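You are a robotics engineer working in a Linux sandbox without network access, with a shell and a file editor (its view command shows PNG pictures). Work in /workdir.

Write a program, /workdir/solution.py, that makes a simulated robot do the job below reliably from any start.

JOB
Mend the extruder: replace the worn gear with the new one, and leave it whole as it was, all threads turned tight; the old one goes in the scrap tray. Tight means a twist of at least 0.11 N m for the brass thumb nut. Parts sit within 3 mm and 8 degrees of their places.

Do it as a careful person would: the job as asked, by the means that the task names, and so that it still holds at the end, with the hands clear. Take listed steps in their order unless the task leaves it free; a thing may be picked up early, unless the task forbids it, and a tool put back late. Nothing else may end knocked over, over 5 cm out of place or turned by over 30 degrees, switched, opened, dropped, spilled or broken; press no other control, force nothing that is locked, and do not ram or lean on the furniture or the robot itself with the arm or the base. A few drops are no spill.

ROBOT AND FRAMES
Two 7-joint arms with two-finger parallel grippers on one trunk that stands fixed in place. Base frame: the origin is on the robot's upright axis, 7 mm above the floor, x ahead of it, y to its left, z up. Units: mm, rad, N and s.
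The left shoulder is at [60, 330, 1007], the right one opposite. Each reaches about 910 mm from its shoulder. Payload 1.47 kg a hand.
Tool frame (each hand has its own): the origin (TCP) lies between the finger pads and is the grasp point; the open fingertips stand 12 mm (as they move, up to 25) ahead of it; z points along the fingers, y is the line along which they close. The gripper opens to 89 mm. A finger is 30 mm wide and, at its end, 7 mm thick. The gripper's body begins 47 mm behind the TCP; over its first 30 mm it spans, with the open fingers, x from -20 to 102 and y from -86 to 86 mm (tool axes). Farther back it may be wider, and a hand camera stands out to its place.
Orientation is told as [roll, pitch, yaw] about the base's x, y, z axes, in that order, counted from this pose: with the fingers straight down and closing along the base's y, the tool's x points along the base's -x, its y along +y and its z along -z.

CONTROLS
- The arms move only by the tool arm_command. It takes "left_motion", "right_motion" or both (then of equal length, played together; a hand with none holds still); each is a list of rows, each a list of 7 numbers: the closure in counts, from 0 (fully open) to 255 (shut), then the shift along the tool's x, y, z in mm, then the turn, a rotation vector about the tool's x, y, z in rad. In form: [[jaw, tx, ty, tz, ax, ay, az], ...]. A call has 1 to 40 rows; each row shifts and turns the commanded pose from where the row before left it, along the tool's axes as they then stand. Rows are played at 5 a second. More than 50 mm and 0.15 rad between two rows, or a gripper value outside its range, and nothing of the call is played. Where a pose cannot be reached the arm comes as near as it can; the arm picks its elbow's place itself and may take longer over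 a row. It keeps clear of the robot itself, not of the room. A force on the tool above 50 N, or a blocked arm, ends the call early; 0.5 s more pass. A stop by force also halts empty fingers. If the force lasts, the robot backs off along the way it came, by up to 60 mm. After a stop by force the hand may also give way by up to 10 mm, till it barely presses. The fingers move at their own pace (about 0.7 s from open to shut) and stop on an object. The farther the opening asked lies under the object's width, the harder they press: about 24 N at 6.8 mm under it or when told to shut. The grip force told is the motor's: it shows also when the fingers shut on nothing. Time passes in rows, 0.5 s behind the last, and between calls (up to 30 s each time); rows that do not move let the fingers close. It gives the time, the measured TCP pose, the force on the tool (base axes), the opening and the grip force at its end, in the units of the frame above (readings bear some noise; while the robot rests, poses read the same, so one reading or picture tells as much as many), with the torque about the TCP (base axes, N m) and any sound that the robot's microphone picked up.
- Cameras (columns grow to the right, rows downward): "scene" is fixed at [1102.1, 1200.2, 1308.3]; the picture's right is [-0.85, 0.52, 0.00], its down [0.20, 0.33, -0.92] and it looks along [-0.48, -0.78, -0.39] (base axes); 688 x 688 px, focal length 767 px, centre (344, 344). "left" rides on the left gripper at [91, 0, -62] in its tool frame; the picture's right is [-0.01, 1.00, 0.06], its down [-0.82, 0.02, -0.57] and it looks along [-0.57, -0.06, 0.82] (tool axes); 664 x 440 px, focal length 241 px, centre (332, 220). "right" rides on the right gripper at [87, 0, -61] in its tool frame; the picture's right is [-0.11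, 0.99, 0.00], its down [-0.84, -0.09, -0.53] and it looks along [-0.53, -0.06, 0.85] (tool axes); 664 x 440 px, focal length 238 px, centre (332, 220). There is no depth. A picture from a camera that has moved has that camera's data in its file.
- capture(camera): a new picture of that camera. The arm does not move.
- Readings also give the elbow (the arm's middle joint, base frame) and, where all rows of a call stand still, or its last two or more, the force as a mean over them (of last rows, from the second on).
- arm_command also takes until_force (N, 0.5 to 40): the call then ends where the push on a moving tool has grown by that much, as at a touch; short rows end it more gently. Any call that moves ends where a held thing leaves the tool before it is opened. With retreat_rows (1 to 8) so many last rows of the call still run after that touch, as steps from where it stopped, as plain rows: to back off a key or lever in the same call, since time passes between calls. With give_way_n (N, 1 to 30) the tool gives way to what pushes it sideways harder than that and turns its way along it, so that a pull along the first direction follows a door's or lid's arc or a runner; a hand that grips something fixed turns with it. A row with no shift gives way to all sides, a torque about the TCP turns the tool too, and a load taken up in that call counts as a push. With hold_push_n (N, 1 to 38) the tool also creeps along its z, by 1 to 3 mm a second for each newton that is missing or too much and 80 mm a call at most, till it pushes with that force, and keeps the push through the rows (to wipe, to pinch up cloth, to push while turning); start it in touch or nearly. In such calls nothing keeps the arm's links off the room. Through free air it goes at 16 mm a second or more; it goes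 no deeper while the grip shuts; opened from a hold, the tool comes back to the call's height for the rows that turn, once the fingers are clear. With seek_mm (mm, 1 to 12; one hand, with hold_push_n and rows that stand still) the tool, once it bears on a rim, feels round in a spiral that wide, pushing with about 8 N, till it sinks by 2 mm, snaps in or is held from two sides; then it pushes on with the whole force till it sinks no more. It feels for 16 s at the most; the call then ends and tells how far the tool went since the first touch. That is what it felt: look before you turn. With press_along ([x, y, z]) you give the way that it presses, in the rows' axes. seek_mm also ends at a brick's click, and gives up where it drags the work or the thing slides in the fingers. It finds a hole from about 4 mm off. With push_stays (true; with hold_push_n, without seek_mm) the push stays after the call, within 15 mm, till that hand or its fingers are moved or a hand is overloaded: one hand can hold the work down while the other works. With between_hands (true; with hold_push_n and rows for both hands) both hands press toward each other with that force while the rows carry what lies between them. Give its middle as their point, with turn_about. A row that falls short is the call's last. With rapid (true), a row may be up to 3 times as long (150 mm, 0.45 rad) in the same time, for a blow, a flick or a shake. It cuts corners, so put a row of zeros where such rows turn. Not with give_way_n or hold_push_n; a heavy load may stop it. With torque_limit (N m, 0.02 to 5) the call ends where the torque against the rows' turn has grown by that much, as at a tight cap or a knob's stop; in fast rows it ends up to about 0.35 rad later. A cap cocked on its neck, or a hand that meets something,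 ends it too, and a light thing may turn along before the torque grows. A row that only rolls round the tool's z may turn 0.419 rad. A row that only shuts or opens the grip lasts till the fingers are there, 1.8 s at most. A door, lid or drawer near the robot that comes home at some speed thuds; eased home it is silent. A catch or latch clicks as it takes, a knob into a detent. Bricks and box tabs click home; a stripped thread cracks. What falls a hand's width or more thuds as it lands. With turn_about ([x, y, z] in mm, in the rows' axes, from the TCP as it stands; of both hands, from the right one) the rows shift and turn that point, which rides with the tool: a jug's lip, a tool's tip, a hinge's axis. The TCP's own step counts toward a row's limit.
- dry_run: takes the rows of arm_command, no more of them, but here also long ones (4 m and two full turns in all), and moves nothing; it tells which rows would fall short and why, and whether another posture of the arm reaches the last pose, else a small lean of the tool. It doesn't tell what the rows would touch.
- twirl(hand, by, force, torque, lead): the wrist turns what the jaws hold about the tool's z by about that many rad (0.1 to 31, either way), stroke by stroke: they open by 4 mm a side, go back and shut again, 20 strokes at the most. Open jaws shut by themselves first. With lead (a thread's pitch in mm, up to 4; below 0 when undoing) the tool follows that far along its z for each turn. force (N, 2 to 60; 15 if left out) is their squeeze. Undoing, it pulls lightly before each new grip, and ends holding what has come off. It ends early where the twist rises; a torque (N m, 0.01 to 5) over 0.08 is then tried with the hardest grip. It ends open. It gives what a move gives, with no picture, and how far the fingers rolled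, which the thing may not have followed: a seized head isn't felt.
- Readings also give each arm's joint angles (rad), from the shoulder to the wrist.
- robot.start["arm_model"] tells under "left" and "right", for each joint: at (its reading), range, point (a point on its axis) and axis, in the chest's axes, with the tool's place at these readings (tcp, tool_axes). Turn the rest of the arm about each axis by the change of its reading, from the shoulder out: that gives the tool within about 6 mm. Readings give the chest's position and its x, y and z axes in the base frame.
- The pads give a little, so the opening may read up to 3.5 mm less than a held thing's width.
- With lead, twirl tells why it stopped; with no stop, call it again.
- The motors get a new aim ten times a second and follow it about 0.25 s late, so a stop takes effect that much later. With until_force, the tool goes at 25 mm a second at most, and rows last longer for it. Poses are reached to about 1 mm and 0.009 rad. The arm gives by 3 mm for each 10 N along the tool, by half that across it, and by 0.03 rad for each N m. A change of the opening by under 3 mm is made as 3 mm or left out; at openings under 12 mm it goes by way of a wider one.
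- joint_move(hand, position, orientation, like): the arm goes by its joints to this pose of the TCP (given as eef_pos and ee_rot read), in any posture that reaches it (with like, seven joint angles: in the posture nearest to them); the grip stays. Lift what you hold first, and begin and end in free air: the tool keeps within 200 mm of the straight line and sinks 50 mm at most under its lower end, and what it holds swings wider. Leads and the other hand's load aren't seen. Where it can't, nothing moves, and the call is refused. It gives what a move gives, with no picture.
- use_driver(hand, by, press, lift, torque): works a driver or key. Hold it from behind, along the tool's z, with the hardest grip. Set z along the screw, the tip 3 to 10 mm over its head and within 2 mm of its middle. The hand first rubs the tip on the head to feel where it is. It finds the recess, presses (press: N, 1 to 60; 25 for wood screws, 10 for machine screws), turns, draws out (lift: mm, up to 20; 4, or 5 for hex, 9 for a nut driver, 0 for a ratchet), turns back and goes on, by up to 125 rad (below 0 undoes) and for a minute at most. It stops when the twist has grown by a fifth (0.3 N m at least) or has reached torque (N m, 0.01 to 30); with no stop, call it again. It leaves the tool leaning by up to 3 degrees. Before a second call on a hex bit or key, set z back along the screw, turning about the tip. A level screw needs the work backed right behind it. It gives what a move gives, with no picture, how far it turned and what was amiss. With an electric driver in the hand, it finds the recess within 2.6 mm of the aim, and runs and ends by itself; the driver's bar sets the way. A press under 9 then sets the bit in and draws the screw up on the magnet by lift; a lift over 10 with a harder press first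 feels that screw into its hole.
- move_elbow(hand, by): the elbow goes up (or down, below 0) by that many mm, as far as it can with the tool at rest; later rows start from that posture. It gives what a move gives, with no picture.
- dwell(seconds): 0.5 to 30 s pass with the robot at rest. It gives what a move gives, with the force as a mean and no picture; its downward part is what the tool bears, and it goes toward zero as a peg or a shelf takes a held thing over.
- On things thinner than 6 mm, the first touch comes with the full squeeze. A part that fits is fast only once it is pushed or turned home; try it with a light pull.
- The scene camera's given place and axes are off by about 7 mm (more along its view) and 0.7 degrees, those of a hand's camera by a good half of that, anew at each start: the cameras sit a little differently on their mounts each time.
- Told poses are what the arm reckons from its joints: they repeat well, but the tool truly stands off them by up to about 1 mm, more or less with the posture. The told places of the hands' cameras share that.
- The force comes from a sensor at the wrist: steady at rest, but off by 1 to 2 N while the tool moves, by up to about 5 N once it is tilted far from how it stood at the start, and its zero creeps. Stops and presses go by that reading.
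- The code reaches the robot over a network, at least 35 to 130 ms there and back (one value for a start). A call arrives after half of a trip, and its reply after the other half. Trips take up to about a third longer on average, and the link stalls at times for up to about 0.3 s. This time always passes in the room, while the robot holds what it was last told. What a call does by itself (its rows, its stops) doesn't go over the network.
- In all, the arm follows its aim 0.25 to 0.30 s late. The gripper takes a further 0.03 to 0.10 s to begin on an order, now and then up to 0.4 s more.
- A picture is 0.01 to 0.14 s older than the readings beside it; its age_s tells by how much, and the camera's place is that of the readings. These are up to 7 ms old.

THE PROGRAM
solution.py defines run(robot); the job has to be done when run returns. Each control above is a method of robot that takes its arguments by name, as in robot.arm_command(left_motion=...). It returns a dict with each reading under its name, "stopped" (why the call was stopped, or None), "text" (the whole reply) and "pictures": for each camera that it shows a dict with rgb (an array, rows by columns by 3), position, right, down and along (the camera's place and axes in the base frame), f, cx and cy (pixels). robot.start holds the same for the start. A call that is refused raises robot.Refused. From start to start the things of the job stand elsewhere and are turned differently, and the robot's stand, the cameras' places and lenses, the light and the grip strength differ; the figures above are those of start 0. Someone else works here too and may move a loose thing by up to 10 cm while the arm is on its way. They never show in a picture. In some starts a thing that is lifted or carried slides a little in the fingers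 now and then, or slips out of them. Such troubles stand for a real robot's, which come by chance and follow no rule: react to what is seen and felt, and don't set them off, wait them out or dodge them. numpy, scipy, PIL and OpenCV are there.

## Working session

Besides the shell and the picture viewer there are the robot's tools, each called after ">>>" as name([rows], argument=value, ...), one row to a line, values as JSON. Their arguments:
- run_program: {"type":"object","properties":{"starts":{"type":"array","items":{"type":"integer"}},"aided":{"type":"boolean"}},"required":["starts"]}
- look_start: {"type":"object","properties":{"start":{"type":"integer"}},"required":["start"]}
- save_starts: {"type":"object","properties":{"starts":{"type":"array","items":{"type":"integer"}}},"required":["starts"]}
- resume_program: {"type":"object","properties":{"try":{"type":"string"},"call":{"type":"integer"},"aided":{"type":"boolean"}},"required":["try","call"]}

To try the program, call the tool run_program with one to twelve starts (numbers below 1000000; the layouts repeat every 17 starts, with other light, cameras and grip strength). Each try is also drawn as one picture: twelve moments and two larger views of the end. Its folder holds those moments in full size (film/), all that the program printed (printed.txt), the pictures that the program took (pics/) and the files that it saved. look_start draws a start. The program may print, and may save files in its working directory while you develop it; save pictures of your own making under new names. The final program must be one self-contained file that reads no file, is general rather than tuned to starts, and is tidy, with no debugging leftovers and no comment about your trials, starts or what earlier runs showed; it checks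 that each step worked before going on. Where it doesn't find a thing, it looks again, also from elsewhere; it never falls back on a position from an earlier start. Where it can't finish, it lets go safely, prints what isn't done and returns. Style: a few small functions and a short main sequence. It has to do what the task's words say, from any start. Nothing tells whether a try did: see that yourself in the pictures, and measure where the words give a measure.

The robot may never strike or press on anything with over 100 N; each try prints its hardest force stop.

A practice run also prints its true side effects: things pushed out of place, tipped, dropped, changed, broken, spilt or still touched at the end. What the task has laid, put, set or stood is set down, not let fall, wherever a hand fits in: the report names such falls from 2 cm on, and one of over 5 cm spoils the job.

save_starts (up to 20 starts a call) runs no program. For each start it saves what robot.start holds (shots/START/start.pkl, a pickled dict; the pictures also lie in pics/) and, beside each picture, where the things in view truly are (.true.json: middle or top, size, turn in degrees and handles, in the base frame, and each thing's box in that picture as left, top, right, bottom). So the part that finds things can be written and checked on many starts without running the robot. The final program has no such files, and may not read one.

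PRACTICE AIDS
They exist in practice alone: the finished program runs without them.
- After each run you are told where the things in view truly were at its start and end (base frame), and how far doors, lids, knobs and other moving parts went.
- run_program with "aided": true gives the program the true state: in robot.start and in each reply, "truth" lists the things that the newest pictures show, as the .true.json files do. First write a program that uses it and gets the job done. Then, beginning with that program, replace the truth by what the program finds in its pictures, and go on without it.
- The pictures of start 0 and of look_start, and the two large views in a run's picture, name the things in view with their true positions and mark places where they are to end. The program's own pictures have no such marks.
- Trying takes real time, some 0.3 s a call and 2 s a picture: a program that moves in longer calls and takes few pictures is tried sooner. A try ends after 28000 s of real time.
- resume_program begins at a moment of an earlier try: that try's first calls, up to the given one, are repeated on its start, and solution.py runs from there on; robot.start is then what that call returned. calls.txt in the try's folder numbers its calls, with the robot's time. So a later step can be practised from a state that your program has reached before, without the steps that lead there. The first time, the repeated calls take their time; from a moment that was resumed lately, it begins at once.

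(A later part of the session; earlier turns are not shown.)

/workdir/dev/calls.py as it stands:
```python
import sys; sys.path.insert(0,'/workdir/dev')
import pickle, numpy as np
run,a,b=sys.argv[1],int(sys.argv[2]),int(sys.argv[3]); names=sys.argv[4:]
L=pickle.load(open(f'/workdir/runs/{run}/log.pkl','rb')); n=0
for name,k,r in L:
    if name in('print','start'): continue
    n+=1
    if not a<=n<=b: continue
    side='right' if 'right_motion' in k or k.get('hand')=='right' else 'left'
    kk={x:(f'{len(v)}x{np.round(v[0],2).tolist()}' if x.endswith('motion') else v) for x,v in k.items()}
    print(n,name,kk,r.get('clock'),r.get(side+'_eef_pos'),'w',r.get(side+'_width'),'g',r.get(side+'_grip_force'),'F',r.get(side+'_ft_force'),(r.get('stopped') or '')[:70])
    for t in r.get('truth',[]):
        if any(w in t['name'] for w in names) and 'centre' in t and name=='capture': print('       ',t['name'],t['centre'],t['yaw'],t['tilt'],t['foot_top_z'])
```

>>> run_program(starts=[100,101,102,103,104,105,106,107,108,109,110,111])

```text
start 100: the program ran to its end; ended at 72 s after 41 calls; force stops 0; side effects: none; picture: runs/017_start100/film.png
truly, at the start (base frame, mm): extruder middle [694.0, 273.0, 912.0], turned -88.0 degrees; new gear middle [640.0, 65.0, 873.0], turned -102.0 degrees; gear cover middle [694.0, 273.0, 926.0], turned -88.0 degrees; finned cooler middle [694.0, 273.0, 940.0], turned -88.0 degrees; cooling fan middle [694.0, 273.0, 951.0], turned -88.0 degrees; brass thumb nut middle [676.0, 290.0, 963.0], turned 26.0 degrees; brass thumb nut middle [713.0, 255.0, 962.0], turned -88.0 degrees; scrap tray top [672.0, -191.0, 866.0], turned -104.0 degrees
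truly, at the end (base frame, mm): extruder middle [694.0, 273.0, 912.0], turned -88.0 degrees; new gear middle [640.0, 65.0, 873.0], turned -102.0 degrees; gear cover middle [694.0, 273.0, 926.0], turned -88.0 degrees; finned cooler middle [694.0, 273.0, 940.0], turned -88.0 degrees; cooling fan middle [694.0, 273.0, 951.0], turned -88.0 degrees; brass thumb nut middle [676.0, 290.0, 963.0], turned 26.0 degrees; brass thumb nut middle [713.0, 255.0, 962.0], turned -88.0 degrees; scrap tray top [672.0, -191.0, 866.0], turned -104.0 degrees
truly, parts that move: reflow hot plate start key slides from 0 (shut) to 3 (open) mm: -0 at the start, -0 to -0 on the way, -0 at the end; brass wool slides from 0 (shut) to 10 (open) mm: -0 at the start, -0 to -0 on the way, -0 at the end; hot air gun trigger slides from 0 (shut) to 9 (open) mm: -0 at the start, -0 to -0 on the way, -0 at the end
[39] Stopped: the scrap tray is nowhere to be seen. Not done: find trays, draw nearer, lay aside thumb nut, lay aside thumb nut, lay aside fan, lay aside cooler, lay aside cover, scrap worn gear, put on new gear, put on cover, put on cooler, put on fan, put on thumb nut, put on thumb nut, tighten thumb nut, tighten thumb nut.

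start 101: the program ran to its end; ended at 1089 s after 329 calls; force stops 0; side effects: none; picture: runs/017_start101/film.png
truly, at the start (base frame, mm): extruder middle [651.0, 221.0, 909.0], turned -37.0 degrees; new gear middle [568.0, -196.0, 868.0], turned -71.0 degrees; gear cover middle [651.0, 221.0, 923.0], turned -37.0 degrees; finned cooler middle [651.0, 221.0, 937.0], turned -37.0 degrees; cooling fan middle [651.0, 221.0, 948.0], turned -37.0 degrees; brass thumb nut middle [625.0, 218.0, 960.0], turned -37.0 degrees; brass thumb nut middle [677.0, 225.0, 960.0], turned -37.0 degrees; scrap tray top [577.0, -30.0, 860.0], turned -110.0 degrees; scrap tray middle [577.0, -30.0, 876.0], turned -110.0 degrees; spares tray middle [566.0, -179.0, 871.0], turned -114.0 degrees
truly, at the end (base frame, mm): extruder middle [651.0, 224.0, 909.0], turned -38.0 degrees; gear cover middle [652.0, 224.0, 923.0], turned -38.0 degrees; finned cooler middle [651.0, 225.0, 937.0], turned -38.0 degrees; cooling fan middle [651.0, 223.0, 948.0], turned -37.0 degrees; brass thumb nut middle [625.0, 221.0, 960.0], turned -41.0 degrees; brass thumb nut middle [677.0, 227.0, 960.0], turned -44.0 degrees; worn gear middle [570.0, -28.0, 868.0], turned 175.0 degrees; scrap tray top [577.0, -30.0, 860.0], turned -110.0 degrees; spares tray middle [566.0, -179.0, 871.0], turned -114.0 degrees
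truly, parts that move: reflow hot plate start key slides from 0 (shut) to 3 (open) mm: -0 at the start, -0 to -0 on the way, -0 at the end; brass wool slides from 0 (shut) to 10 (open) mm: -0 at the start, -0 to -0 on the way, -0 at the end; hot air gun trigger slides from 0 (shut) to 9 (open) mm: -0 at the start, -0 to -0 on the way, -0 at the end

start 102: the program ran to its end; ended at 570 s after 198 calls; force stops 0; side effects: ph gear on the floor; picture: runs/017_start102/film.png
truly, at the start (base frame, mm): extruder middle [623.0, 396.0, 907.0], turned -89.0 degrees; new gear middle [636.0, -90.0, 865.0], turned -30.0 degrees; gear cover middle [623.0, 396.0, 922.0], turned -89.0 degrees; finned cooler middle [623.0, 396.0, 936.0], turned -89.0 degrees; cooling fan middle [623.0, 396.0, 948.0], turned -89.0 degrees; brass thumb nut middle [604.0, 415.0, 961.0], turned 116.0 degrees; brass thumb nut middle [643.0, 378.0, 961.0], turned 53.0 degrees; scrap tray top [616.0, 90.0, 857.0], turned -101.0 degrees; scrap tray middle [616.0, 90.0, 874.0], turned -101.0 degrees; spares tray middle [631.0, -77.0, 868.0], turned -103.0 degrees
truly, at the end (base frame, mm): extruder middle [623.0, 396.0, 907.0], turned -89.0 degrees; gear cover middle [673.0, 178.0, 862.0], turned 168.0 degrees; finned cooler middle [569.0, 235.0, 859.0], turned -113.0 degrees; cooling fan middle [688.0, 251.0, 859.0], turned -172.0 degrees; brass thumb nut middle [602.0, 291.0, 860.0], turned -2.0 degrees; brass thumb nut middle [649.0, 300.0, 860.0], turned -76.0 degrees; worn gear middle [610.0, 90.0, 865.0], turned -173.0 degrees; scrap tray top [616.0, 89.0, 857.0], turned -101.0 degrees
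truly, parts that move: reflow hot plate start key slides from 0 (shut) to 3 (open) mm: -0 at the start, -0 to -0 on the way, -0 at the end; brass wool slides from 0 (shut) to 10 (open) mm: -0 at the start, -0 to -0 on the way, -0 at the end; hot air gun trigger slides from 0 (shut) to 9 (open) mm: -0 at the start, -0 to -0 on the way, -0 at the end
[168] Trying again: the new gear is no longer there.
[182] Trying again: the new gear slipped out of the fingers.
[196] Stopped: the new gear is nowhere to be seen. Not done: put on new gear, put on cover, put on cooler, put on fan, put on thumb nut, put on thumb nut, tighten thumb nut, tighten thumb nut.

start 103: the program ran to its end; ended at 1126 s after 354 calls; force stops 0; side effects: none; picture: runs/017_start103/film.png
truly, at the start (base frame, mm): extruder middle [573.0, 242.0, 922.0], turned -94.0 degrees; new gear middle [583.0, -117.0, 880.0], turned 140.0 degrees; gear cover middle [573.0, 242.0, 936.0], turned -94.0 degrees; finned cooler middle [573.0, 242.0, 951.0], turned -94.0 degrees; cooling fan middle [573.0, 242.0, 962.0], turned -94.0 degrees; brass thumb nut middle [556.0, 262.0, 974.0], turned -94.0 degrees; brass thumb nut middle [591.0, 221.0, 974.0], turned 66.0 degrees; scrap tray top [568.0, 60.0, 873.0], turned -96.0 degrees; scrap tray middle [568.0, 60.0, 889.0], turned -96.0 degrees; spares tray middle [593.0, -93.0, 883.0], turned -78.0 degrees
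truly, at the end (base frame, mm): extruder middle [569.0, 242.0, 922.0], turned -93.0 degrees; gear cover middle [569.0, 243.0, 936.0], turned -93.0 degrees; finned cooler middle [569.0, 242.0, 951.0], turned -93.0 degrees; cooling fan middle [569.0, 243.0, 962.0], turned -92.0 degrees; brass thumb nut middle [551.0, 262.0, 974.0], turned -155.0 degrees; brass thumb nut middle [587.0, 222.0, 974.0], turned -127.0 degrees; worn gear middle [562.0, 60.0, 880.0], turned -179.0 degrees; scrap tray top [568.0, 60.0, 873.0], turned -96.0 degrees
truly, parts that move: reflow hot plate start key slides from 0 (shut) to 3 (open) mm: -0 at the start, -0 to -0 on the way, -0 at the end; brass wool slides from 0 (shut) to 10 (open) mm: -0 at the start, -0 to -0 on the way, -0 at the end; hot air gun trigger slides from 0 (shut) to 9 (open) mm: -0 at the start, -0 to -0 on the way, -0 at the end
[134] Trying again: the new gear is out of the left hand's reach.
[294] Trying again: the fingers missed the thumb nut.

start 104: the program ran to its end; ended at 1117 s after 367 calls; force stops 0; side effects: none; picture: runs/017_start104/film.png
truly, at the start (base frame, mm): extruder middle [701.0, 186.0, 917.0], turned -96.0 degrees; new gear middle [627.0, -235.0, 875.0], turned -88.0 degrees; gear cover middle [701.0, 186.0, 931.0], turned -96.0 degrees; finned cooler middle [701.0, 186.0, 946.0], turned -96.0 degrees; cooling fan middle [701.0, 186.0, 957.0], turned -96.0 degrees; brass thumb nut middle [685.0, 207.0, 969.0], turned -96.0 degrees; brass thumb nut middle [718.0, 166.0, 969.0], turned -34.0 degrees; scrap tray top [658.0, -53.0, 868.0], turned -81.0 degrees; scrap tray middle [658.0, -53.0, 885.0], turned -81.0 degrees
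truly, at the end (base frame, mm): extruder middle [683.0, 196.0, 917.0], turned -92.0 degrees; gear cover middle [682.0, 197.0, 931.0], turned -92.0 degrees; finned cooler middle [682.0, 197.0, 946.0], turned -92.0 degrees; cooling fan middle [683.0, 196.0, 957.0], turned -93.0 degrees; brass thumb nut middle [665.0, 215.0, 969.0], turned -120.0 degrees; brass thumb nut middle [701.0, 176.0, 969.0], turned 177.0 degrees; worn gear middle [665.0, -62.0, 876.0], turned -165.0 degrees; scrap tray top [658.0, -53.0, 868.0], turned -81.0 degrees
truly, parts that move: brass wool slides from 0 (shut) to 10 (open) mm: -0 at the start, -0 to -0 on the way, -0 at the end; reflow hot plate start key slides from 0 (shut) to 3 (open) mm: -0 at the start, -0 to -0 on the way, -0 at the end; hot air gun trigger slides from 0 (shut) to 9 (open) mm: -0 at the start, -0 to -0 on the way, -0 at the end

start 105: the program ran to its end; ended at 1149 s after 352 calls; force stops 0; side effects: none; picture: runs/017_start105/film.png
truly, at the start (base frame, mm): extruder middle [619.0, 115.0, 922.0], turned -105.0 degrees; new gear middle [543.0, -65.0, 881.0], turned -125.0 degrees; gear cover middle [619.0, 115.0, 936.0], turned -105.0 degrees; finned cooler middle [619.0, 115.0, 950.0], turned -105.0 degrees; cooling fan middle [619.0, 115.0, 961.0], turned -105.0 degrees; brass thumb nut middle [606.0, 137.0, 974.0], turned 142.0 degrees; brass thumb nut middle [632.0, 92.0, 973.0], turned 151.0 degrees; scrap tray top [599.0, -230.0, 874.0], turned -86.0 degrees; spares tray middle [568.0, -48.0, 885.0], turned -63.0 degrees; scrap tray middle [599.0, -230.0, 891.0], turned -86.0 degrees
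truly, at the end (base frame, mm): extruder middle [613.0, 110.0, 922.0], turned -99.0 degrees; gear cover middle [613.0, 110.0, 936.0], turned -99.0 degrees; finned cooler middle [613.0, 110.0, 950.0], turned -98.0 degrees; cooling fan middle [613.0, 110.0, 961.0], turned -98.0 degrees; brass thumb nut middle [598.0, 131.0, 973.0], turned 139.0 degrees; brass thumb nut middle [629.0, 89.0, 973.0], turned 159.0 degrees; worn gear middle [595.0, -232.0, 882.0], turned -175.0 degrees; scrap tray top [600.0, -230.0, 874.0], turned -86.0 degrees; extruder leaflet middle [612.0, 583.0, 1011.0], turned -89.0 degrees; scrap tray middle [600.0, -230.0, 891.0], turned -86.0 degrees
truly, parts that move: reflow hot plate start key slides from 0 (shut) to 3 (open) mm: -0 at the start, -0 to -0 on the way, -0 at the end; brass wool slides from 0 (shut) to 10 (open) mm: -0 at the start, -0 to -0 on the way, -0 at the end; hot air gun trigger slides from 0 (shut) to 9 (open) mm: -0 at the start, -0 to -0 on the way, -0 at the end
[177] Trying again: the new gear had to be slid clear.

start 106: the program ran to its end; ended at 1017 s after 370 calls; force stops 0; side effects: none; picture: runs/017_start106/film.png
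truly, at the start (base frame, mm): extruder middle [617.0, 194.0, 915.0], turned 180.0 degrees; new gear middle [622.0, -88.0, 875.0], turned -28.0 degrees; gear cover middle [617.0, 194.0, 929.0], turned 180.0 degrees; finned cooler middle [617.0, 194.0, 942.0], turned 180.0 degrees; cooling fan middle [617.0, 194.0, 953.0], turned 180.0 degrees; brass thumb nut middle [635.0, 212.0, 965.0], turned -73.0 degrees; brass thumb nut middle [599.0, 176.0, 965.0], turned 104.0 degrees; scrap tray top [561.0, -288.0, 868.0], turned -86.0 degrees; spares tray middle [620.0, -99.0, 878.0], turned -87.0 degrees; scrap tray middle [561.0, -288.0, 885.0], turned -86.0 degrees
truly, at the end (base frame, mm): extruder middle [616.0, 193.0, 915.0], turned -178.0 degrees; gear cover middle [617.0, 194.0, 929.0], turned -179.0 degrees; finned cooler middle [616.0, 193.0, 942.0], turned -178.0 degrees; cooling fan middle [617.0, 193.0, 953.0], turned -178.0 degrees; brass thumb nut middle [634.0, 211.0, 964.0], turned 96.0 degrees; brass thumb nut middle [599.0, 175.0, 964.0], turned 105.0 degrees; worn gear middle [556.0, -290.0, 876.0], turned -65.0 degrees; scrap tray top [561.0, -288.0, 868.0], turned -86.0 degrees; scrap tray middle [561.0, -288.0, 885.0], turned -86.0 degrees; extruder leaflet middle [648.0, 578.0, 996.0], turned -93.0 degrees
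truly, parts that move: reflow hot plate start key slides from 0 (shut) to 3 (open) mm: -0 at the start, -0 to -0 on the way, -0 at the end; brass wool slides from 0 (shut) to 10 (open) mm: -0 at the start, -0 to -0 on the way, -0 at the end; hot air gun trigger slides from 0 (shut) to 9 (open) mm: -0 at the start, -0 to -0 on the way, -0 at the end; bench drawer marked pliers slides from 0 (shut) to 464 (open) mm: 0 at the start, 0 to 0 on the way, 0 at the end
[74] Trying again: the fan slipped out of the fingers.

start 107: the program ran to its end; ended at 1184 s after 489 calls; force stops 0; side effects: none; picture: runs/017_start107/film.png
truly, at the start (base frame, mm): extruder middle [587.0, 164.0, 913.0], turned -91.0 degrees; new gear middle [544.0, -173.0, 874.0], turned -172.0 degrees; gear cover middle [587.0, 164.0, 927.0], turned -91.0 degrees; finned cooler middle [587.0, 164.0, 940.0], turned -91.0 degrees; cooling fan middle [587.0, 164.0, 951.0], turned -91.0 degrees; brass thumb nut middle [569.0, 182.0, 962.0], turned -91.0 degrees; brass thumb nut middle [604.0, 146.0, 962.0], turned 119.0 degrees; scrap tray top [511.0, -7.0, 867.0], turned -84.0 degrees; scrap tray middle [511.0, -7.0, 883.0], turned -84.0 degrees; spares tray middle [555.0, -143.0, 877.0], turned -36.0 degrees
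truly, at the end (base frame, mm): 
truly, parts that move: reflow hot plate start key slides from 0 (shut) to 3 (open) mm: -0 at the start, -0 to -0 on the way, -0 at the end; brass wool slides from 0 (shut) to 10 (open) mm: -0 at the start, -0 to -0 on the way, -0 at the end; hot air gun trigger slides from 0 (shut) to 9 (open) mm: -0 at the start, -0 to -0 on the way, -0 at the end
[60] Trying again: the thumb nut slipped out of the fingers.
[79] Trying again: the thumb nut had to be slid clear.
[163] Trying again: the new gear is out of the left hand's reach.
[192] Trying again: the new gear had to be slid clear.
[315] Trying again: the thumb nut is no longer there.
[392] Trying again: the thumb nut did not come tight.
[405] Trying again: the thumb nut did not come tight.
[419] Trying again: the thumb nut did not come tight.
[432] Trying again: the thumb nut did not come tight.
[445] Trying again: the thumb nut did not come tight.
[459] Trying again: the thumb nut did not come tight.
[472] Trying again: the thumb nut did not come tight.
[485] Trying again: the thumb nut did not come tight.
[486] Stopped: it went amiss too often. Not done: tighten thumb nut.

start 108: the program ran to its end; ended at 1233 s after 342 calls; force stops 0; side effects: none; picture: runs/017_start108/film.png
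truly, at the start (base frame, mm): extruder middle [576.0, 132.0, 914.0], turned -57.0 degrees; new gear middle [545.0, -54.0, 875.0], turned -57.0 degrees; gear cover middle [576.0, 132.0, 928.0], turned -57.0 degrees; finned cooler middle [576.0, 132.0, 942.0], turned -57.0 degrees; cooling fan middle [576.0, 132.0, 953.0], turned -57.0 degrees; brass thumb nut middle [551.0, 137.0, 964.0], turned -57.0 degrees; brass thumb nut middle [601.0, 127.0, 965.0], turned -94.0 degrees; scrap tray top [566.0, -225.0, 868.0], turned -102.0 degrees; spares tray middle [537.0, -66.0, 879.0], turned -81.0 degrees; scrap tray middle [566.0, -225.0, 883.0], turned -102.0 degrees
truly, at the end (base frame, mm): extruder middle [577.0, 132.0, 914.0], turned -58.0 degrees; gear cover middle [577.0, 133.0, 928.0], turned -58.0 degrees; finned cooler middle [576.0, 132.0, 942.0], turned -58.0 degrees; cooling fan middle [576.0, 132.0, 953.0], turned -56.0 degrees; brass thumb nut middle [552.0, 137.0, 964.0], turned -169.0 degrees; brass thumb nut middle [601.0, 126.0, 964.0], turned -41.0 degrees; worn gear middle [561.0, -227.0, 875.0], turned -123.0 degrees; scrap tray top [566.0, -225.0, 868.0], turned -102.0 degrees; extruder leaflet middle [506.0, 676.0, 1001.0], turned -86.0 degrees; scrap tray middle [566.0, -225.0, 883.0], turned -102.0 degrees; pasted board middle [671.0, 389.0, 866.0], turned -51.0 degrees
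truly, parts that move: reflow hot plate start key slides from 0 (shut) to 3 (open) mm: -0 at the start, -0 to -0 on the way, -0 at the end; brass wool slides from 0 (shut) to 10 (open) mm: -0 at the start, -0 to -0 on the way, -0 at the end

start 109: the program ran to its end; ended at 990 s after 345 calls; force stops 0; side effects: none; picture: runs/017_start109/film.png
truly, at the start (base frame, mm): extruder middle [630.0, 172.0, 915.0], turned -68.0 degrees; new gear middle [577.0, -51.0, 876.0], turned -29.0 degrees; gear cover middle [630.0, 172.0, 929.0], turned -68.0 degrees; finned cooler middle [630.0, 172.0, 943.0], turned -68.0 degrees; cooling fan middle [630.0, 172.0, 953.0], turned -68.0 degrees; brass thumb nut middle [607.0, 182.0, 965.0], turned -68.0 degrees; brass thumb nut middle [654.0, 162.0, 966.0], turned 19.0 degrees; scrap tray top [550.0, -247.0, 868.0], turned -71.0 degrees; spares tray middle [596.0, -67.0, 879.0], turned -118.0 degrees; scrap tray middle [550.0, -247.0, 884.0], turned -71.0 degrees
truly, at the end (base frame, mm): extruder middle [630.0, 173.0, 915.0], turned -69.0 degrees; gear cover middle [630.0, 173.0, 929.0], turned -69.0 degrees; finned cooler middle [630.0, 172.0, 943.0], turned -69.0 degrees; cooling fan middle [629.0, 173.0, 953.0], turned -68.0 degrees; brass thumb nut middle [607.0, 183.0, 965.0], turned -140.0 degrees; brass thumb nut middle [653.0, 163.0, 965.0], turned 146.0 degrees; worn gear middle [545.0, -250.0, 876.0], turned 155.0 degrees; scrap tray top [551.0, -247.0, 868.0], turned -71.0 degrees; scrap tray middle [551.0, -247.0, 884.0], turned -71.0 degrees; extruder leaflet middle [648.0, 640.0, 996.0], turned -93.0 degrees
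truly, parts that move: reflow hot plate start key slides from 0 (shut) to 3 (open) mm: -0 at the start, -0 to -0 on the way, -0 at the end; brass wool slides from 0 (shut) to 10 (open) mm: -0 at the start, -0 to -0 on the way, -0 at the end; hot air gun trigger slides from 0 (shut) to 9 (open) mm: -0 at the start, -0 to -0 on the way, -0 at the end
[213] Trying again: the cooler is no longer there.

start 110: the program ran to its end; ended at 1129 s after 337 calls; force stops 0; side effects: none; picture: runs/017_start110/film.png
truly, at the start (base frame, mm): extruder middle [612.0, 165.0, 908.0], turned -145.0 degrees; new gear middle [572.0, -13.0, 867.0], turned -118.0 degrees; gear cover middle [612.0, 165.0, 922.0], turned -145.0 degrees; finned cooler middle [612.0, 165.0, 936.0], turned -145.0 degrees; cooling fan middle [612.0, 165.0, 947.0], turned -145.0 degrees; brass thumb nut middle [616.0, 190.0, 959.0], turned 111.0 degrees; brass thumb nut middle [607.0, 139.0, 959.0], turned -145.0 degrees; scrap tray top [557.0, -180.0, 859.0], turned -83.0 degrees; scrap tray middle [557.0, -180.0, 874.0], turned -83.0 degrees; spares tray middle [593.0, 1.0, 870.0], turned -93.0 degrees
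truly, at the end (base frame, mm): extruder middle [610.0, 166.0, 908.0], turned -145.0 degrees; gear cover middle [610.0, 166.0, 922.0], turned -144.0 degrees; finned cooler middle [610.0, 166.0, 936.0], turned -144.0 degrees; cooling fan middle [610.0, 166.0, 947.0], turned -145.0 degrees; brass thumb nut middle [614.0, 191.0, 959.0], turned 54.0 degrees; brass thumb nut middle [606.0, 140.0, 959.0], turned 164.0 degrees; worn gear middle [551.0, -184.0, 867.0], turned -43.0 degrees; scrap tray top [557.0, -180.0, 859.0], turned -83.0 degrees; scrap tray middle [557.0, -180.0, 874.0], turned -83.0 degrees; extruder leaflet middle [576.0, 726.0, 982.0], turned -88.0 degrees
truly, parts that move: reflow hot plate start key slides from 0 (shut) to 3 (open) mm: -0 at the start, -0 to -0 on the way, -0 at the end; brass wool slides from 0 (shut) to 10 (open) mm: -0 at the start, -0 to -0 on the way, -0 at the end; hot air gun trigger slides from 0 (shut) to 9 (open) mm: -0 at the start, -0 to -0 on the way, -0 at the end

start 111: the program ran to its end; ended at 1138 s after 336 calls; force stops 0; side effects: none; picture: runs/017_start111/film.png
truly, at the start (base frame, mm): extruder middle [592.0, 210.0, 907.0], turned -159.0 degrees; new gear middle [571.0, 7.0, 865.0], turned -69.0 degrees; gear cover middle [592.0, 210.0, 922.0], turned -159.0 degrees; finned cooler middle [592.0, 210.0, 936.0], turned -159.0 degrees; cooling fan middle [592.0, 210.0, 948.0], turned -159.0 degrees; brass thumb nut middle [603.0, 234.0, 960.0], turned -159.0 degrees; brass thumb nut middle [581.0, 186.0, 960.0], turned -159.0 degrees; scrap tray top [537.0, -213.0, 858.0], turned -140.0 degrees; spares tray middle [576.0, -10.0, 868.0], turned -106.0 degrees;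 scrap tray middle [537.0, -213.0, 873.0], turned -140.0 degrees
truly, at the end (base frame, mm): extruder middle [586.0, 208.0, 907.0], turned -159.0 degrees; gear cover middle [585.0, 208.0, 922.0], turned -159.0 degrees; finned cooler middle [586.0, 207.0, 936.0], turned -159.0 degrees; cooling fan middle [586.0, 207.0, 948.0], turned -159.0 degrees; brass thumb nut middle [597.0, 232.0, 960.0], turned 115.0 degrees; brass thumb nut middle [575.0, 183.0, 960.0], turned 135.0 degrees; worn gear middle [537.0, -218.0, 865.0], turned 166.0 degrees; scrap tray top [537.0, -213.0, 858.0], turned -140.0 degrees; scrap tray middle [537.0, -213.0, 873.0], turned -140.0 degrees; rechargeable battery middle [657.0, -502.0, 878.0], turned -33.0 degrees; extruder leaflet middle [599.0, 694.0, 989.0], turned -94.0 degrees
truly, parts that move: reflow hot plate start key slides from 0 (shut) to 3 (open) mm: -0 at the start, -0 to -0 on the way, -0 at the end; brass wool slides from 0 (shut) to 10 (open) mm: -0 at the start, -0 to -0 on the way, -0 at the end; hot air gun trigger slides from 0 (shut) to 9 (open) mm: -0 at the start, -0 to -0 on the way, -0 at the end
```

```bash
cd /workdir; cat runs/017_start100/trace.txt | cut -c1-200; cat dev/show.py; python3 dev/calls.py 017_start100 1 41 | cut -c1-200
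```

```text
[0] > find_extruder
[8] > measure_extruder
[21] > feel_height
[21] > touch_nut:thumb nut
[25]    met 34.9 short of aim
[25] < touch_nut:thumb nut 9.91
[29]    find extruder True [693.5 271.5] w 121.9 m 0.75 
[29] > find_trays
[29]    find spares tray True [656.3  52.8] w 99.6 m 0.90 
[29]    find scrap tray False [600.   0.] w 120.0 m 0.00 
[29]    find scrap tray False [600.   0.] w 120.0 m 0.00 
[29]    find scrap tray False [600.   0.] w 120.0 m 0.00 
[29]    find scrap tray False [600.   0.] w 120.0 m 0.00 
[29]    find scrap tray False [600.   0.] w 120.0 m 0.00 
[29]    find scrap tray False [600.   0.] w 120.0 m 0.00 
[29] > locate:left:scrap tray
[33]    find spares tray True [657.9  55.8] w 93.8 m 0.76 
[33]    find scrap tray False [600.   0.] w 120.0 m 0.00 
[36]    find spares tray True [661.1  55.3] w 92.8 m 0.95 
[36]    find scrap tray False [600.   0.] w 120.0 m 0.00 
[39]    find spares tray True [664.4  55.8] w 94.1 m 0.91 
[39]    find scrap tray False [600.   0.] w 120.0 m 0.00 
[39] Stopped: the scrap tray is nowhere to be seen. Not done: find trays, draw nearer, lay aside thumb nut, lay aside thumb nut, lay aside fan, lay aside cooler, lay aside cover, scrap worn gear, put 
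[39] > stand_clear
import sys; sys.path.insert(0,'/workdir/dev')
from data import *
ims=[]; cache={}
for a in sys.argv[1:]:
    run,ns=a.split(':')
    if run not in cache: cache[run]=looks(run)[1]
    for n in ns.split(','):
        l=min(cache[run],key=lambda l:abs(l['n']-int(n)))
        ims.append(label(l['pic']['rgb'],f"{run} {l['n']} {l['tag'][-50:]}"))
montage(ims,3 if len(ims)>4 else 2,'/workdir/out/a.png',0.85 if len(ims)>4 else 1)
1 arm_command {'right_motion': '1x[0.0, 0.0, 0.0, -1.6, 0.0, 0.0, -0.0]'} 0.9 [318.3, -40.9, 1169.5] w 88.8 g 0.1 F [-0.1, 0.0, -0.1] 
2 arm_command {'right_motion': '36x[0.0, -1.17, -10.32, -0.01, 0.0, 0.0, 0.13]'} 8.7 [360.5, -412.6, 1170.2] w 88.8 g 0.0 F [-0.2, 0.0, 0.2] 
3 arm_command {'left_motion': '5x[0.0, -7.41, -26.82, 14.03, -0.0, 0.0, -0.01]'} 11.1 [420.5, 200.7, 1149.9] w 88.8 g 0.0 F [0.0, 0.0, 0.2] 
4 dwell {'seconds': 0.5} 12.2 [420.5, 200.7, 1150.1] w 88.8 g 0.1 F [-0.1, 0.0, 0.1] 
5 capture {'camera': 'left'} None None w None g None F None 
6 arm_command {'left_motion': '9x[0.0, -0.38, -33.46, 0.13, -0.0, -0.0, 0.06]'} 16.3 [440.2, -99.9, 1149.0] w 88.8 g 0.0 F [0.3, -0.2, -0.1] 
7 dwell {'seconds': 0.5} 17.4 [440.4, -99.8, 1149.6] w 88.8 g 0.1 F [-0.1, -0.2, 0.2] 
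8 capture {'camera': 'left'} None None w None g None F None 
9 arm_command {'left_motion': '1x[2.0, 0.0, 0.0, 0.0, 0.0, 0.0, 0.0]'} 19.4 [439.5, -100.7, 1149.7] w 88.8 g 0.1 F [-0.1, 0.2, 0.4] 
10 arm_command {'left_motion': '13x[2.0, -1.72, 32.98, 3.74, 0.0, -0.0, -0.06]'} 22.9 [645.7, 276.3, 1102.2] w 88.8 g 0.0 F [-0.2, 0.0, -0.2] 
11 dwell {'seconds': 0.5} 24.0 [645.7, 275.9, 1102.5] w 88.8 g 0.0 F [-0.3, 0.0, 0.0] 
12 capture {'camera': 'left'} None None w None g None F None 
13 arm_command {'left_motion': '3x[2.0, -19.16, -5.82, 26.7, 0.0, -0.0, -0.0]'} 26.2 [705.6, 276.7, 1023.3] w 88.8 g 0.1 F [-0.1, -0.2, -0.1] 
14 dwell {'seconds': 0.5} 27.3 [705.7, 276.7, 1023.4] w 88.8 g 0.0 F [-0.1, 0.0, -0.1] 
15 capture {'camera': 'left'} None None w None g None F None 
16 arm_command {'left_motion': '13x[2.0, -0.21, -0.37, 0.07, -0.0, 0.0, -0.12]'} 31.5 [709.8, 273.4, 1020.9] w 88.8 g 0.0 F [-0.2, 0.5, -0.2] 
17 dwell {'seconds': 0.5} 32.6 [709.7, 273.4, 1021.1] w 88.8 g 0.0 F [-0.3, -0.1, 0.1] 
18 capture {'camera': 'left'} None None w None g None F None 
19 arm_command {'left_motion': '13x[2.0, -0.86, 1.7, -0.07, 0.0, -0.0, -0.12]'} 36.0 [685.5, 277.4, 1021.8] w 88.8 g 0.0 F [-0.1, 0.0, 0.2] 
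20 dwell {'seconds': 0.5} 37.1 [685.7, 277.5, 1022.1] w 88.8 g 0.0 F [-0.2, 0.1, 0.1] 
21 capture {'camera': 'left'} None None w None g None F None 
22 arm_command {'left_motion': '1x[255.0, 0.0, 0.0, 0.0, 0.0, 0.0, 0.0]'} 41.3 [685.7, 277.5, 1022.1] w 0.0 g 22.6 F [-0.2, 0.1, 0.4] 
23 arm_command {'left_motion': '1x[255.0, -5.88, -13.88, 21.47, 0.0, -0.0, -0.0]'} 42.1 [675.6, 287.9, 1002.7] w 0.0 g 22.3 F [-0.6, -0.2, 1.0] 
24 arm_command {'left_motion': '1x[255.0, 0.29, -0.41, 1.06, -0.0, -0.0, 0.0]'} 42.9 [675.5, 289.1, 999.6] w 0.0 g 22.7 F [0.1, -0.3, 0.2] 
25 arm_command {'left_motion': '10x[255.0, 0.0, 0.01, 4.15, -0.0, 0.0, -0.0]', 'until_force': 3} 44.3 [675.5, 289.7, 993.5] w 0.0 g 22.8 F [-0.1, 0.1, 0.3] stopped in row 4 (left hand): the force on t
26 arm_command {'left_motion': '1x[255.0, 0.02, 0.01, -12.09, 0.0, -0.0, -0.0]'} 45.1 [675.5, 289.7, 1005.1] w 0.0 g 22.8 F [-0.1, -0.1, 0.1] 
27 arm_command {'left_motion': '1x[255.0, 12.25, 22.98, -0.21, 0.0, -0.0, 0.01]'} 46.1 [694.4, 270.9, 1005.3] w 0.0 g 22.7 F [-0.4, 0.0, -0.2] 
28 dwell {'seconds': 0.5} 47.2 [694.6, 271.0, 1005.2] w 0.0 g 22.8 F [-0.2, 0.2, -0.1] 
29 capture {'camera': 'left'} None None w None g None F None 
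30 arm_command {'left_motion': '1x[255.0, -0.07, -0.02, -10.18, -0.0, 0.01, -0.0]'} 49.7 [694.2, 270.9, 1015.5] w 0.0 g 22.5 F [-0.1, -0.2, 0.3] 
31 arm_command {'left_motion': '28x[255.0, -6.18, 8.18, -2.14, 0.0, -0.0, 0.13]'} 56.1 [599.7, 0.4, 1074.3] w 0.0 g 22.3 F [-0.2, 0.1, 0.5] 
32 dwell {'seconds': 0.5} 57.3 [599.7, 0.6, 1074.4] w 0.0 g 22.7 F [-0.2, 0.0, 0.4] 
33 capture {'camera': 'left'} None None w None g None F None 
34 arm_command {'left_motion': '13x[255.0, -0.02, -0.03, -0.07, 0.0, -0.0, -0.12]'} 60.9 [600.0, 0.2, 1075.8] w 0.0 g 22.4 F [-0.2, -0.2, 0.6] 
35 dwell {'seconds': 0.5} 62.0 [600.1, 0.4, 1075.6] w 0.0 g 22.2 F [-0.1, 0.3, 0.2] 
36 capture {'camera': 'left'} None None w None g None F None 
37 arm_command {'left_motion': '13x[255.0, 0.02, 0.0, 0.01, -0.0, 0.0, -0.12]'} 65.5 [599.7, 0.3, 1075.6] w 0.0 g 22.7 F [0.0, 0.3, 0.1] 
38 dwell {'seconds': 0.5} 66.6 [599.7, 0.4, 1075.3] w 0.0 g 22.3 F [-0.1, -0.1, 0.3] 
39 capture {'camera': 'left'} None None w None g None F None 
40 arm_command {'left_motion': '7x[255.0, -28.19, 4.33, -13.54, 0.0, -0.0, -0.0]'} 69.1 [399.5, 0.3, 1170.0] w 0.0 g 22.7 F [-0.2, -0.2, 0.6] 
41 arm_command {'left_motion': '12x[255.0, -8.44, -33.47, 0.01, -0.0, -0.0, 0.06]'} 72.1 [360.1, 412.3, 1170.8] w 0.0 g 22.9 F [-0.2, -0.4, 0.1] 
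```

View /workdir/runs/017_start100/film.png

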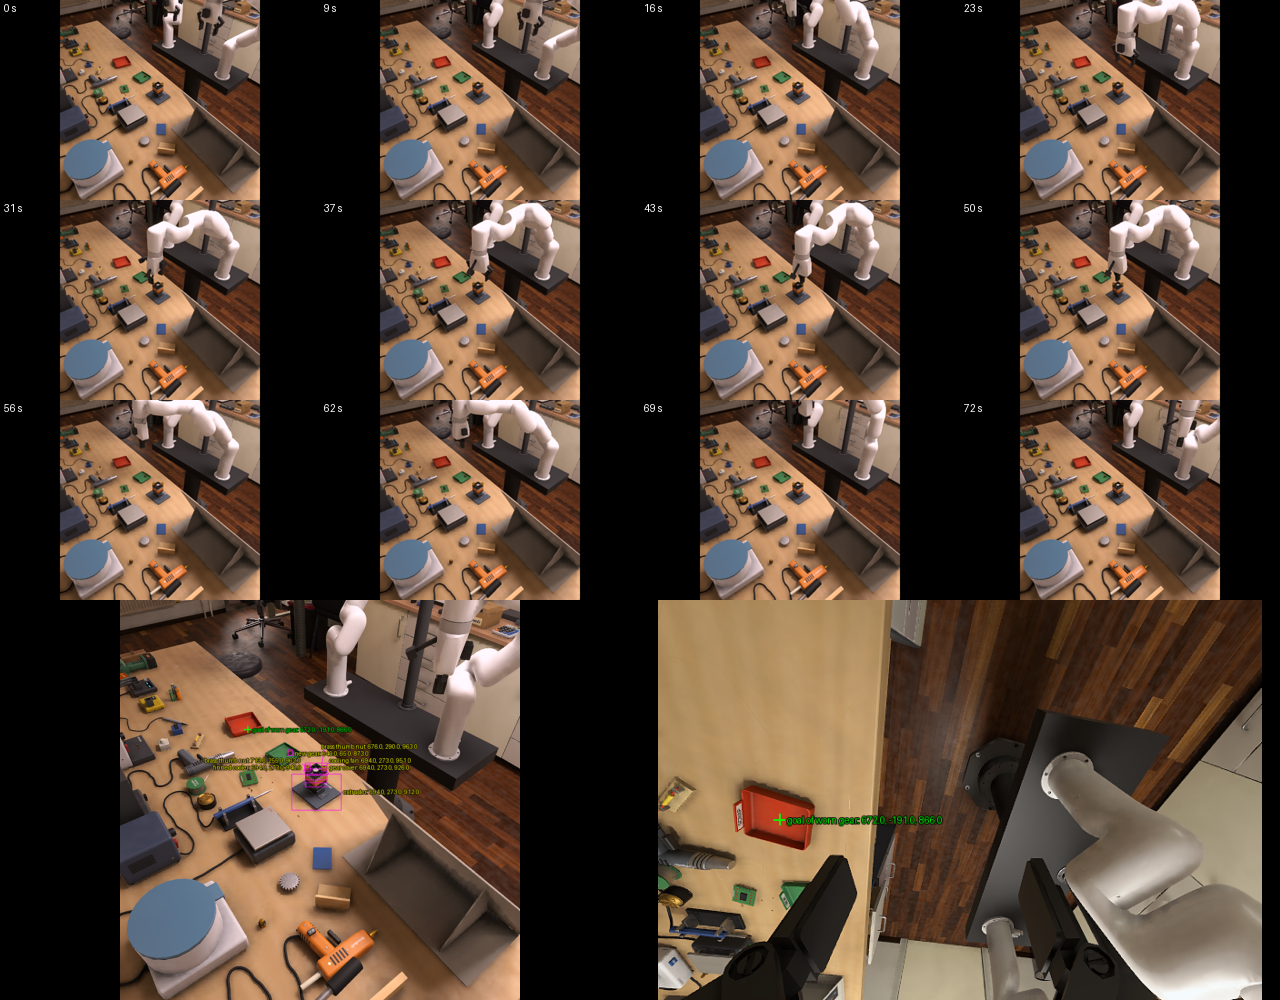

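```bash
cd /workdir; cat dev/data.py dev/lib.py dev/col.py; python3 dev/show.py 017_start100:5,8,33,36
```

```text
import pickle, numpy as np, cv2, glob
def load(run):
    L=pickle.load(open(f'/workdir/runs/{run}/log.pkl','rb'))
    for name,k,r in L:
        if isinstance(r,dict):
            for p in r.get('pictures',{}).values():
                if isinstance(p['rgb'],bytes): p['rgb']=cv2.imdecode(np.frombuffer(p['rgb'],np.uint8),1)
    return L
def looks(run):
    L=load(run); out=[]; last=L[0][2]; n=0
    for i,(name,k,r) in enumerate(L):
        if name not in('print','start'): n+=1
        if name=='capture':
            tag=L[i+1][2][5:] if i+1<len(L) and L[i+1][0]=='print' else ''
            s=k['camera']
            out.append(dict(n=n,tag=tag,side=s,pic=r['pictures'][s],truth=r.get('truth'),last=last))
        elif name!='print': last=r
    return L[0][2],out
def montage(ims,cols,path,scale=1):
    ims=[cv2.resize(i,None,fx=scale,fy=scale,interpolation=cv2.INTER_CUBIC if scale>1 else cv2.INTER_AREA) if scale!=1 else i for i in ims]
    h=max(i.shape[0] for i in ims); w=max(i.shape[1] for i in ims)
    rows=(len(ims)+cols-1)//cols
    M=np.zeros((rows*h,cols*w,3),np.uint8)
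    for k,i in enumerate(ims): M[k//cols*h:k//cols*h+i.shape[0],k%cols*w:k%cols*w+i.shape[1]]=i
    cv2.imwrite(path,M[...,::-1])
def label(im,t):
    im=np.ascontiguousarray(im).copy(); cv2.putText(im,t,(4,14),0,0.45,(0,0,0),3); cv2.putText(im,t,(4,14),0,0.45,(255,255,0),1); return im
import sys,time; sys.path.insert(0,'/workdir/dev')
from data import *
exec(''.join(open(f'/workdir/dev/p_{n}.py').read() for n in ('hand','see','job')))
np.set_printoptions(precision=3,suppress=True,linewidth=200)
def draw(view,things,sc=2,crop=None):
    im=cv2.resize(view.rgb.astype(np.uint8),None,fx=sc,fy=sc,interpolation=cv2.INTER_CUBIC)
    for t in things:
        for p in view.project(t.to_base(t.rim()[0])): cv2.circle(im,tuple(((p+.5)*sc-.5).round().astype(int).tolist()),sc//4,(255,0,0),-1)
        for p in edges(view,t,2)[2]: cv2.circle(im,tuple(((p+.5)*sc-.5).round().astype(int).tolist()),sc//4,(0,255,0),-1)
    if crop:
        c=(view.project(np.array([*things[0].xy,things[0].z+crop[1]]))*sc).astype(int); h=crop[0]*sc
        im=cv2.getRectSubPix(im,(2*h,2*h),(float(c[0])+.5,float(c[1])+.5))
    return im
def tr(k,name,near=None):
    T=[t for t in k['truth'] or [] if t['name']==name and 'centre' in t]
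    if near is not None: T.sort(key=lambda t:gap(t['centre'],near))
    return T[0] if T else None
def dataset(pat='*',names=None):
    for p in sorted(glob.glob(f'/tmp/set_{pat}.pkl')):
        for f in pickle.load(open(p,'rb')):
            if names and f['thing']['name'] not in names: continue
            f['thing']['colour']=f['thing']['colour'].replace('dark','rusty') if f['thing']['name']!='extruder' else 'grey or orange'; yield f
def viewof(f):
    return View(dict(f['pic'],rgb=cv2.imdecode(np.frombuffer(f['pic']['rgb'],np.uint8),1)),f['mount'])
def truething(f):
    t=Thing(**f['thing'])
    if f['truth']:
        t.xy=np.array(f['truth']['centre'][:2],float); t.yaw+=wrap(np.radians(f['truth']['yaw'])-t.yaw,PI/2)
    return t
def crop(v,t,h=40,out=200,mask=True):
    c=v.project(np.array([*t.xy,(t.z+t.top)/2])); c=(float(c[0]),float(c[1]))
    a=cv2.resize(cv2.getRectSubPix(v.rgb.astype(np.uint8),(2*h,2*h),c),(out,out),interpolation=cv2.INTER_CUBIC)
    if not mask: return a
    m=cv2.resize(cv2.getRectSubPix((v.mask(t.colour)*255).astype(np.uint8),(2*h,2*h),c),(out,out),interpolation=cv2.INTER_NEAREST)
    return np.vstack([a,np.dstack([m]*3)])
import sys; sys.path.insert(0,'/workdir/dev')
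from data import *
def tone(rgb):
    log=np.log(cv2.GaussianBlur(rgb.astype(np.float32),(0,0),0.8)+15)
    t=np.dstack([log[...,0]-log[...,1],log[...,1]-log[...,2],log.mean(2)])
    flat=t[:300:2,::2].reshape(-1,3)
    warm=flat[flat[:,0]+flat[:,1]>0.2]
    w=np.median(warm[warm[:,2]>np.percentile(warm[:,2],65)],0)
    w=np.median(flat[(abs(flat-w)<[0.12,0.2,0.5]).all(1)],0)
    return t-w,w
def proj(p,P):
    A=np.array([p[k] for k in('right','down','along')]); q=(P-np.array(p['position']))@A.T
    return p['f']*q[...,:2]/np.maximum(q[...,2:],1)+[p['cx']-.5,p['cy']-.5]
if __name__=='__main__':
    S={}
    rng=np.random.default_rng(0)
    for run in ['012_start8','012_start19','013_start0','013_start1','013_start3','013_start4','013_start6','013_start7']:
        st,K=looks(run); W=[]
        for k in K:
            t,w=tone(k['pic']['rgb']); 
            if k['side']=='left': W.append(w)
            tcp=np.array(k['last'][k['side']+'_eef_pos'])
            if k['tag'].startswith(('held','touch')): continue
            for T in k['truth']:
                if 'foot_top_z' not in T or np.hypot(*(np.array(T['centre'][:2])-tcp[:2]))>40: continue
                n=T['name']; c=np.array(T['centre'][:2]); f,top=T['foot_top_z']
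                cam=np.array(k['pic']['position']); d=cam[:2]-c; d/=np.linalg.norm(d)
                if n=='extruder': P=np.c_[c+d*42+rng.uniform(-6,6,(40,2)),np.full(40,f+4)]
                elif 'tray' in n: P=np.c_[c+d*20+rng.uniform(-15,15,(40,2)),np.full(40,f+4)]
                elif f<880:
                    a=rng.uniform(0,6.3,40); r=rng.uniform(.2,.3,40)*T['size'][0]
                    P=np.c_[c+np.c_[np.cos(a),np.sin(a)]*r[:,None],np.full(40,top-3)]
                    a=np.arctan2(d[1],d[0])+rng.uniform(-1.5,1.5,40); r=T['size'][0]*.72+rng.uniform(5,15,40)
                    Q=np.c_[c+np.c_[np.cos(a),np.sin(a)]*r[:,None],np.full(40,f)]
                    uv=proj(k['pic'],Q).round().astype(int)
                    if 'gear' not in n or n=='gear cover': S.setdefault('wood',[]).append(t[uv[:,1],uv[:,0]])
                else: continue
                uv=proj(k['pic'],P).round().astype(int).clip(0,[663,439])
                S.setdefault(n,[]).append(t[uv[:,1],uv[:,0]])
        print(run,np.median(W,0).round(2),np.min(W,0).round(2),np.max(W,0).round(2))
    im=np.full((800,1400,3),255,np.uint8)
    C={'wood':(200,170,120),'extruder':(0,0,255),'gear cover':(255,128,0),'finned cooler':(0,200,200),'cooling fan':(0,0,0),'brass thumb nut':(200,200,0),'new gear':(120,160,0),'worn gear':(160,0,160),'scrap tray':(255,0,0),'spares tray':(0,180,0)}
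    for n in C:
        a=np.vstack(S[n]); print(n,len(a),[np.percentile(a[:,i],[3,15,50,85,97]).round(2).tolist() for i in range(3)])
        for x in a:
            cv2.circle(im,(int(350+x[0]*300),int(560-x[1]*300)),1,C[n],-1)
            cv2.circle(im,(int(1000+(x[0]+x[1])*200),int(250-x[2]*250)),1,C[n],-1)
    cv2.line(im,(350,0),(350,800),(128,)*3);cv2.line(im,(0,560),(700,560),(128,)*3);cv2.line(im,(1000,0),(1000,800),(128,)*3);cv2.line(im,(700,250),(1400,250),(128,)*3)
    cv2.imwrite('out/a.png',im[...,::-1])
```

View /workdir/out/a.png

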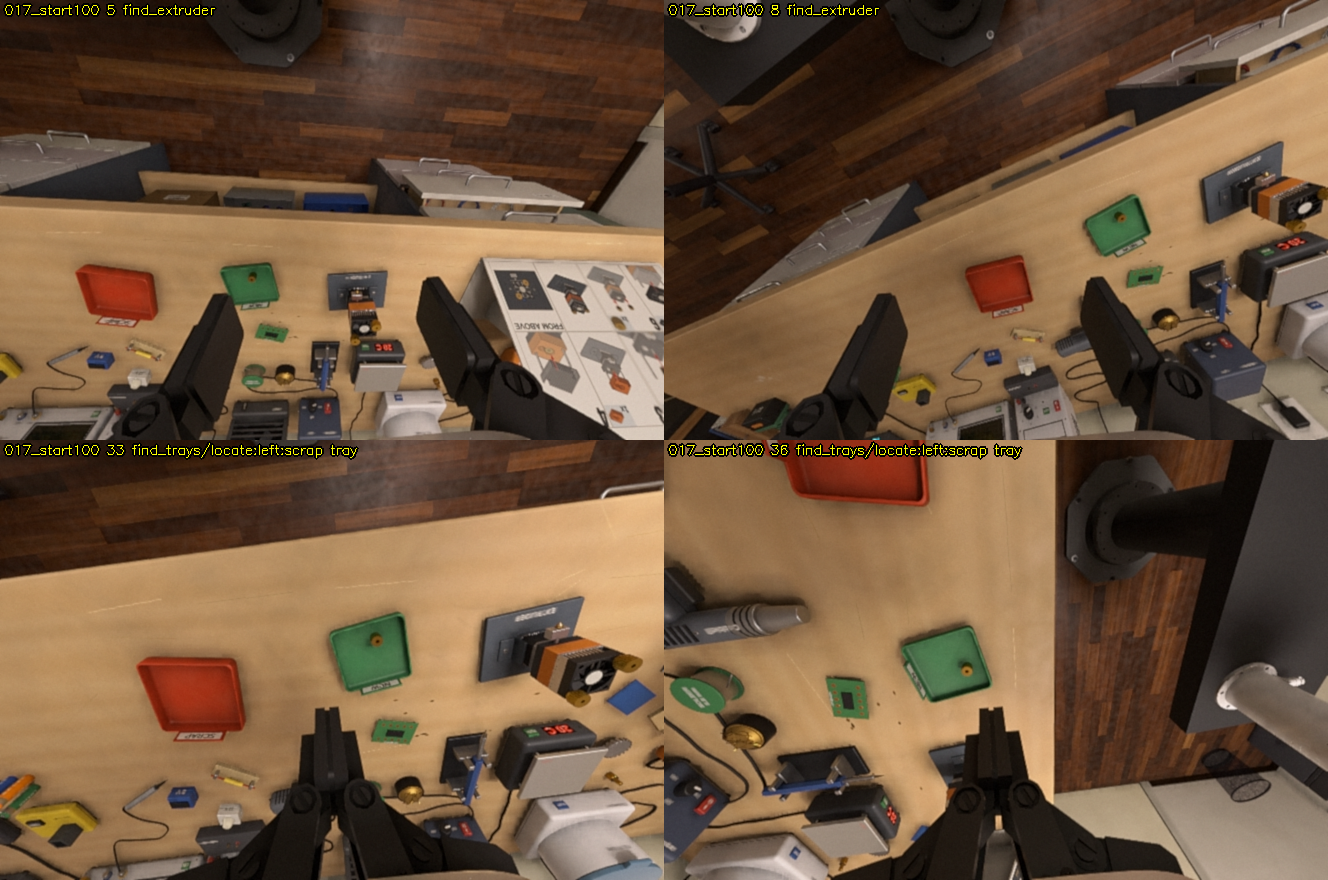

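>>> save_starts(starts=[200,201,202,203,204,205,206,207,208,209,210,211,212,213,214,215,216,217,218,219])

```text
shots/200: start.pkl, pics/000_scene.true.json, pics/000_right.true.json, pics/000_left.true.json
shots/201: start.pkl, pics/000_scene.true.json, pics/000_right.true.json, pics/000_left.true.json
shots/202: start.pkl, pics/000_scene.true.json, pics/000_right.true.json, pics/000_left.true.json
shots/203: start.pkl, pics/000_scene.true.json, pics/000_right.true.json, pics/000_left.true.json
shots/204: start.pkl, pics/000_scene.true.json, pics/000_right.true.json, pics/000_left.true.json
shots/205: start.pkl, pics/000_scene.true.json, pics/000_right.true.json, pics/000_left.true.json
shots/206: start.pkl, pics/000_scene.true.json, pics/000_right.true.json, pics/000_left.true.json
shots/207: start.pkl, pics/000_scene.true.json, pics/000_right.true.json, pics/000_left.true.json
shots/208: start.pkl, pics/000_scene.true.json, pics/000_right.true.json, pics/000_left.true.json
shots/209: start.pkl, 
shots/210: start.pkl, pics/000_scene.true.json, pics/000_right.true.json, pics/000_left.true.json
shots/211: start.pkl, pics/000_scene.true.json, pics/000_right.true.json, pics/000_left.true.json
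shots/212: start.pkl, pics/000_scene.true.json, pics/000_right.true.json, pics/000_left.true.json
shots/213: start.pkl, pics/000_scene.true.json, pics/000_right.true.json, pics/000_left.true.json
shots/214: start.pkl, pics/000_scene.true.json, pics/000_right.true.json, pics/000_left.true.json
shots/215: start.pkl, pics/000_scene.true.json, pics/000_right.true.json, pics/000_left.true.json
shots/216: start.pkl, pics/000_scene.true.json, pics/000_right.true.json, pics/000_left.true.json
shots/217: start.pkl, pics/000_scene.true.json, pics/000_right.true.json, pics/000_left.true.json
shots/218: start.pkl, pics/000_scene.true.json, pics/000_right.true.json, pics/000_left.true.json
shots/219: start.pkl, pics/000_scene.true.json, pics/000_right.true.json, pics/000_left.true.json
```

>>> save_starts(starts=[220,221,222,223,224,225,226,227,228,229,230,231,232,233,234,235,236,237,238,239])

```text
shots/220: start.pkl, pics/000_scene.true.json, pics/000_right.true.json, pics/000_left.true.json
shots/221: start.pkl, pics/000_scene.true.json, pics/000_right.true.json, pics/000_left.true.json
shots/222: start.pkl, pics/000_scene.true.json, pics/000_right.true.json, pics/000_left.true.json
shots/223: start.pkl, pics/000_scene.true.json, pics/000_right.true.json, pics/000_left.true.json
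shots/224: start.pkl, pics/000_scene.true.json, pics/000_right.true.json, pics/000_left.true.json
shots/225: start.pkl, pics/000_scene.true.json, pics/000_right.true.json, pics/000_left.true.json
shots/226: start.pkl, pics/000_scene.true.json, pics/000_right.true.json, pics/000_left.true.json
shots/227: start.pkl, pics/000_scene.true.json, pics/000_right.true.json, pics/000_left.true.json
shots/228: start.pkl, pics/000_scene.true.json, pics/000_right.true.json, pics/000_left.true.json
shots/229: start.pkl, pics/000_scene.true.json, pics/000_right.true.json, pics/000_left.true.json
shots/230: start.pkl, pics/000_scene.true.json, pics/000_right.true.json, pics/000_left.true.json
shots/231: start.pkl, pics/000_scene.true.json, pics/000_right.true.json, pics/000_left.true.json
shots/232: start.pkl, pics/000_scene.true.json, pics/000_right.true.json, pics/000_left.true.json
shots/233: start.pkl, pics/000_scene.true.json, pics/000_right.true.json, pics/000_left.true.json
shots/234: start.pkl, pics/000_scene.true.json, pics/000_right.true.json, pics/000_left.true.json
shots/235: start.pkl, pics/000_scene.true.json, pics/000_right.true.json, pics/000_left.true.json
shots/236: start.pkl, pics/000_scene.true.json, pics/000_right.true.json, pics/000_left.true.json
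shots/237: start.pkl, pics/000_scene.true.json, pics/000_right.true.json, pics/000_left.true.json
shots/238: start.pkl, pics/000_scene.true.json, pics/000_right.true.json, pics/000_left.true.json
shots/239: start.pkl, pics/000_scene.true.json, pics/000_right.true.json, pics/000_left.true.json
```

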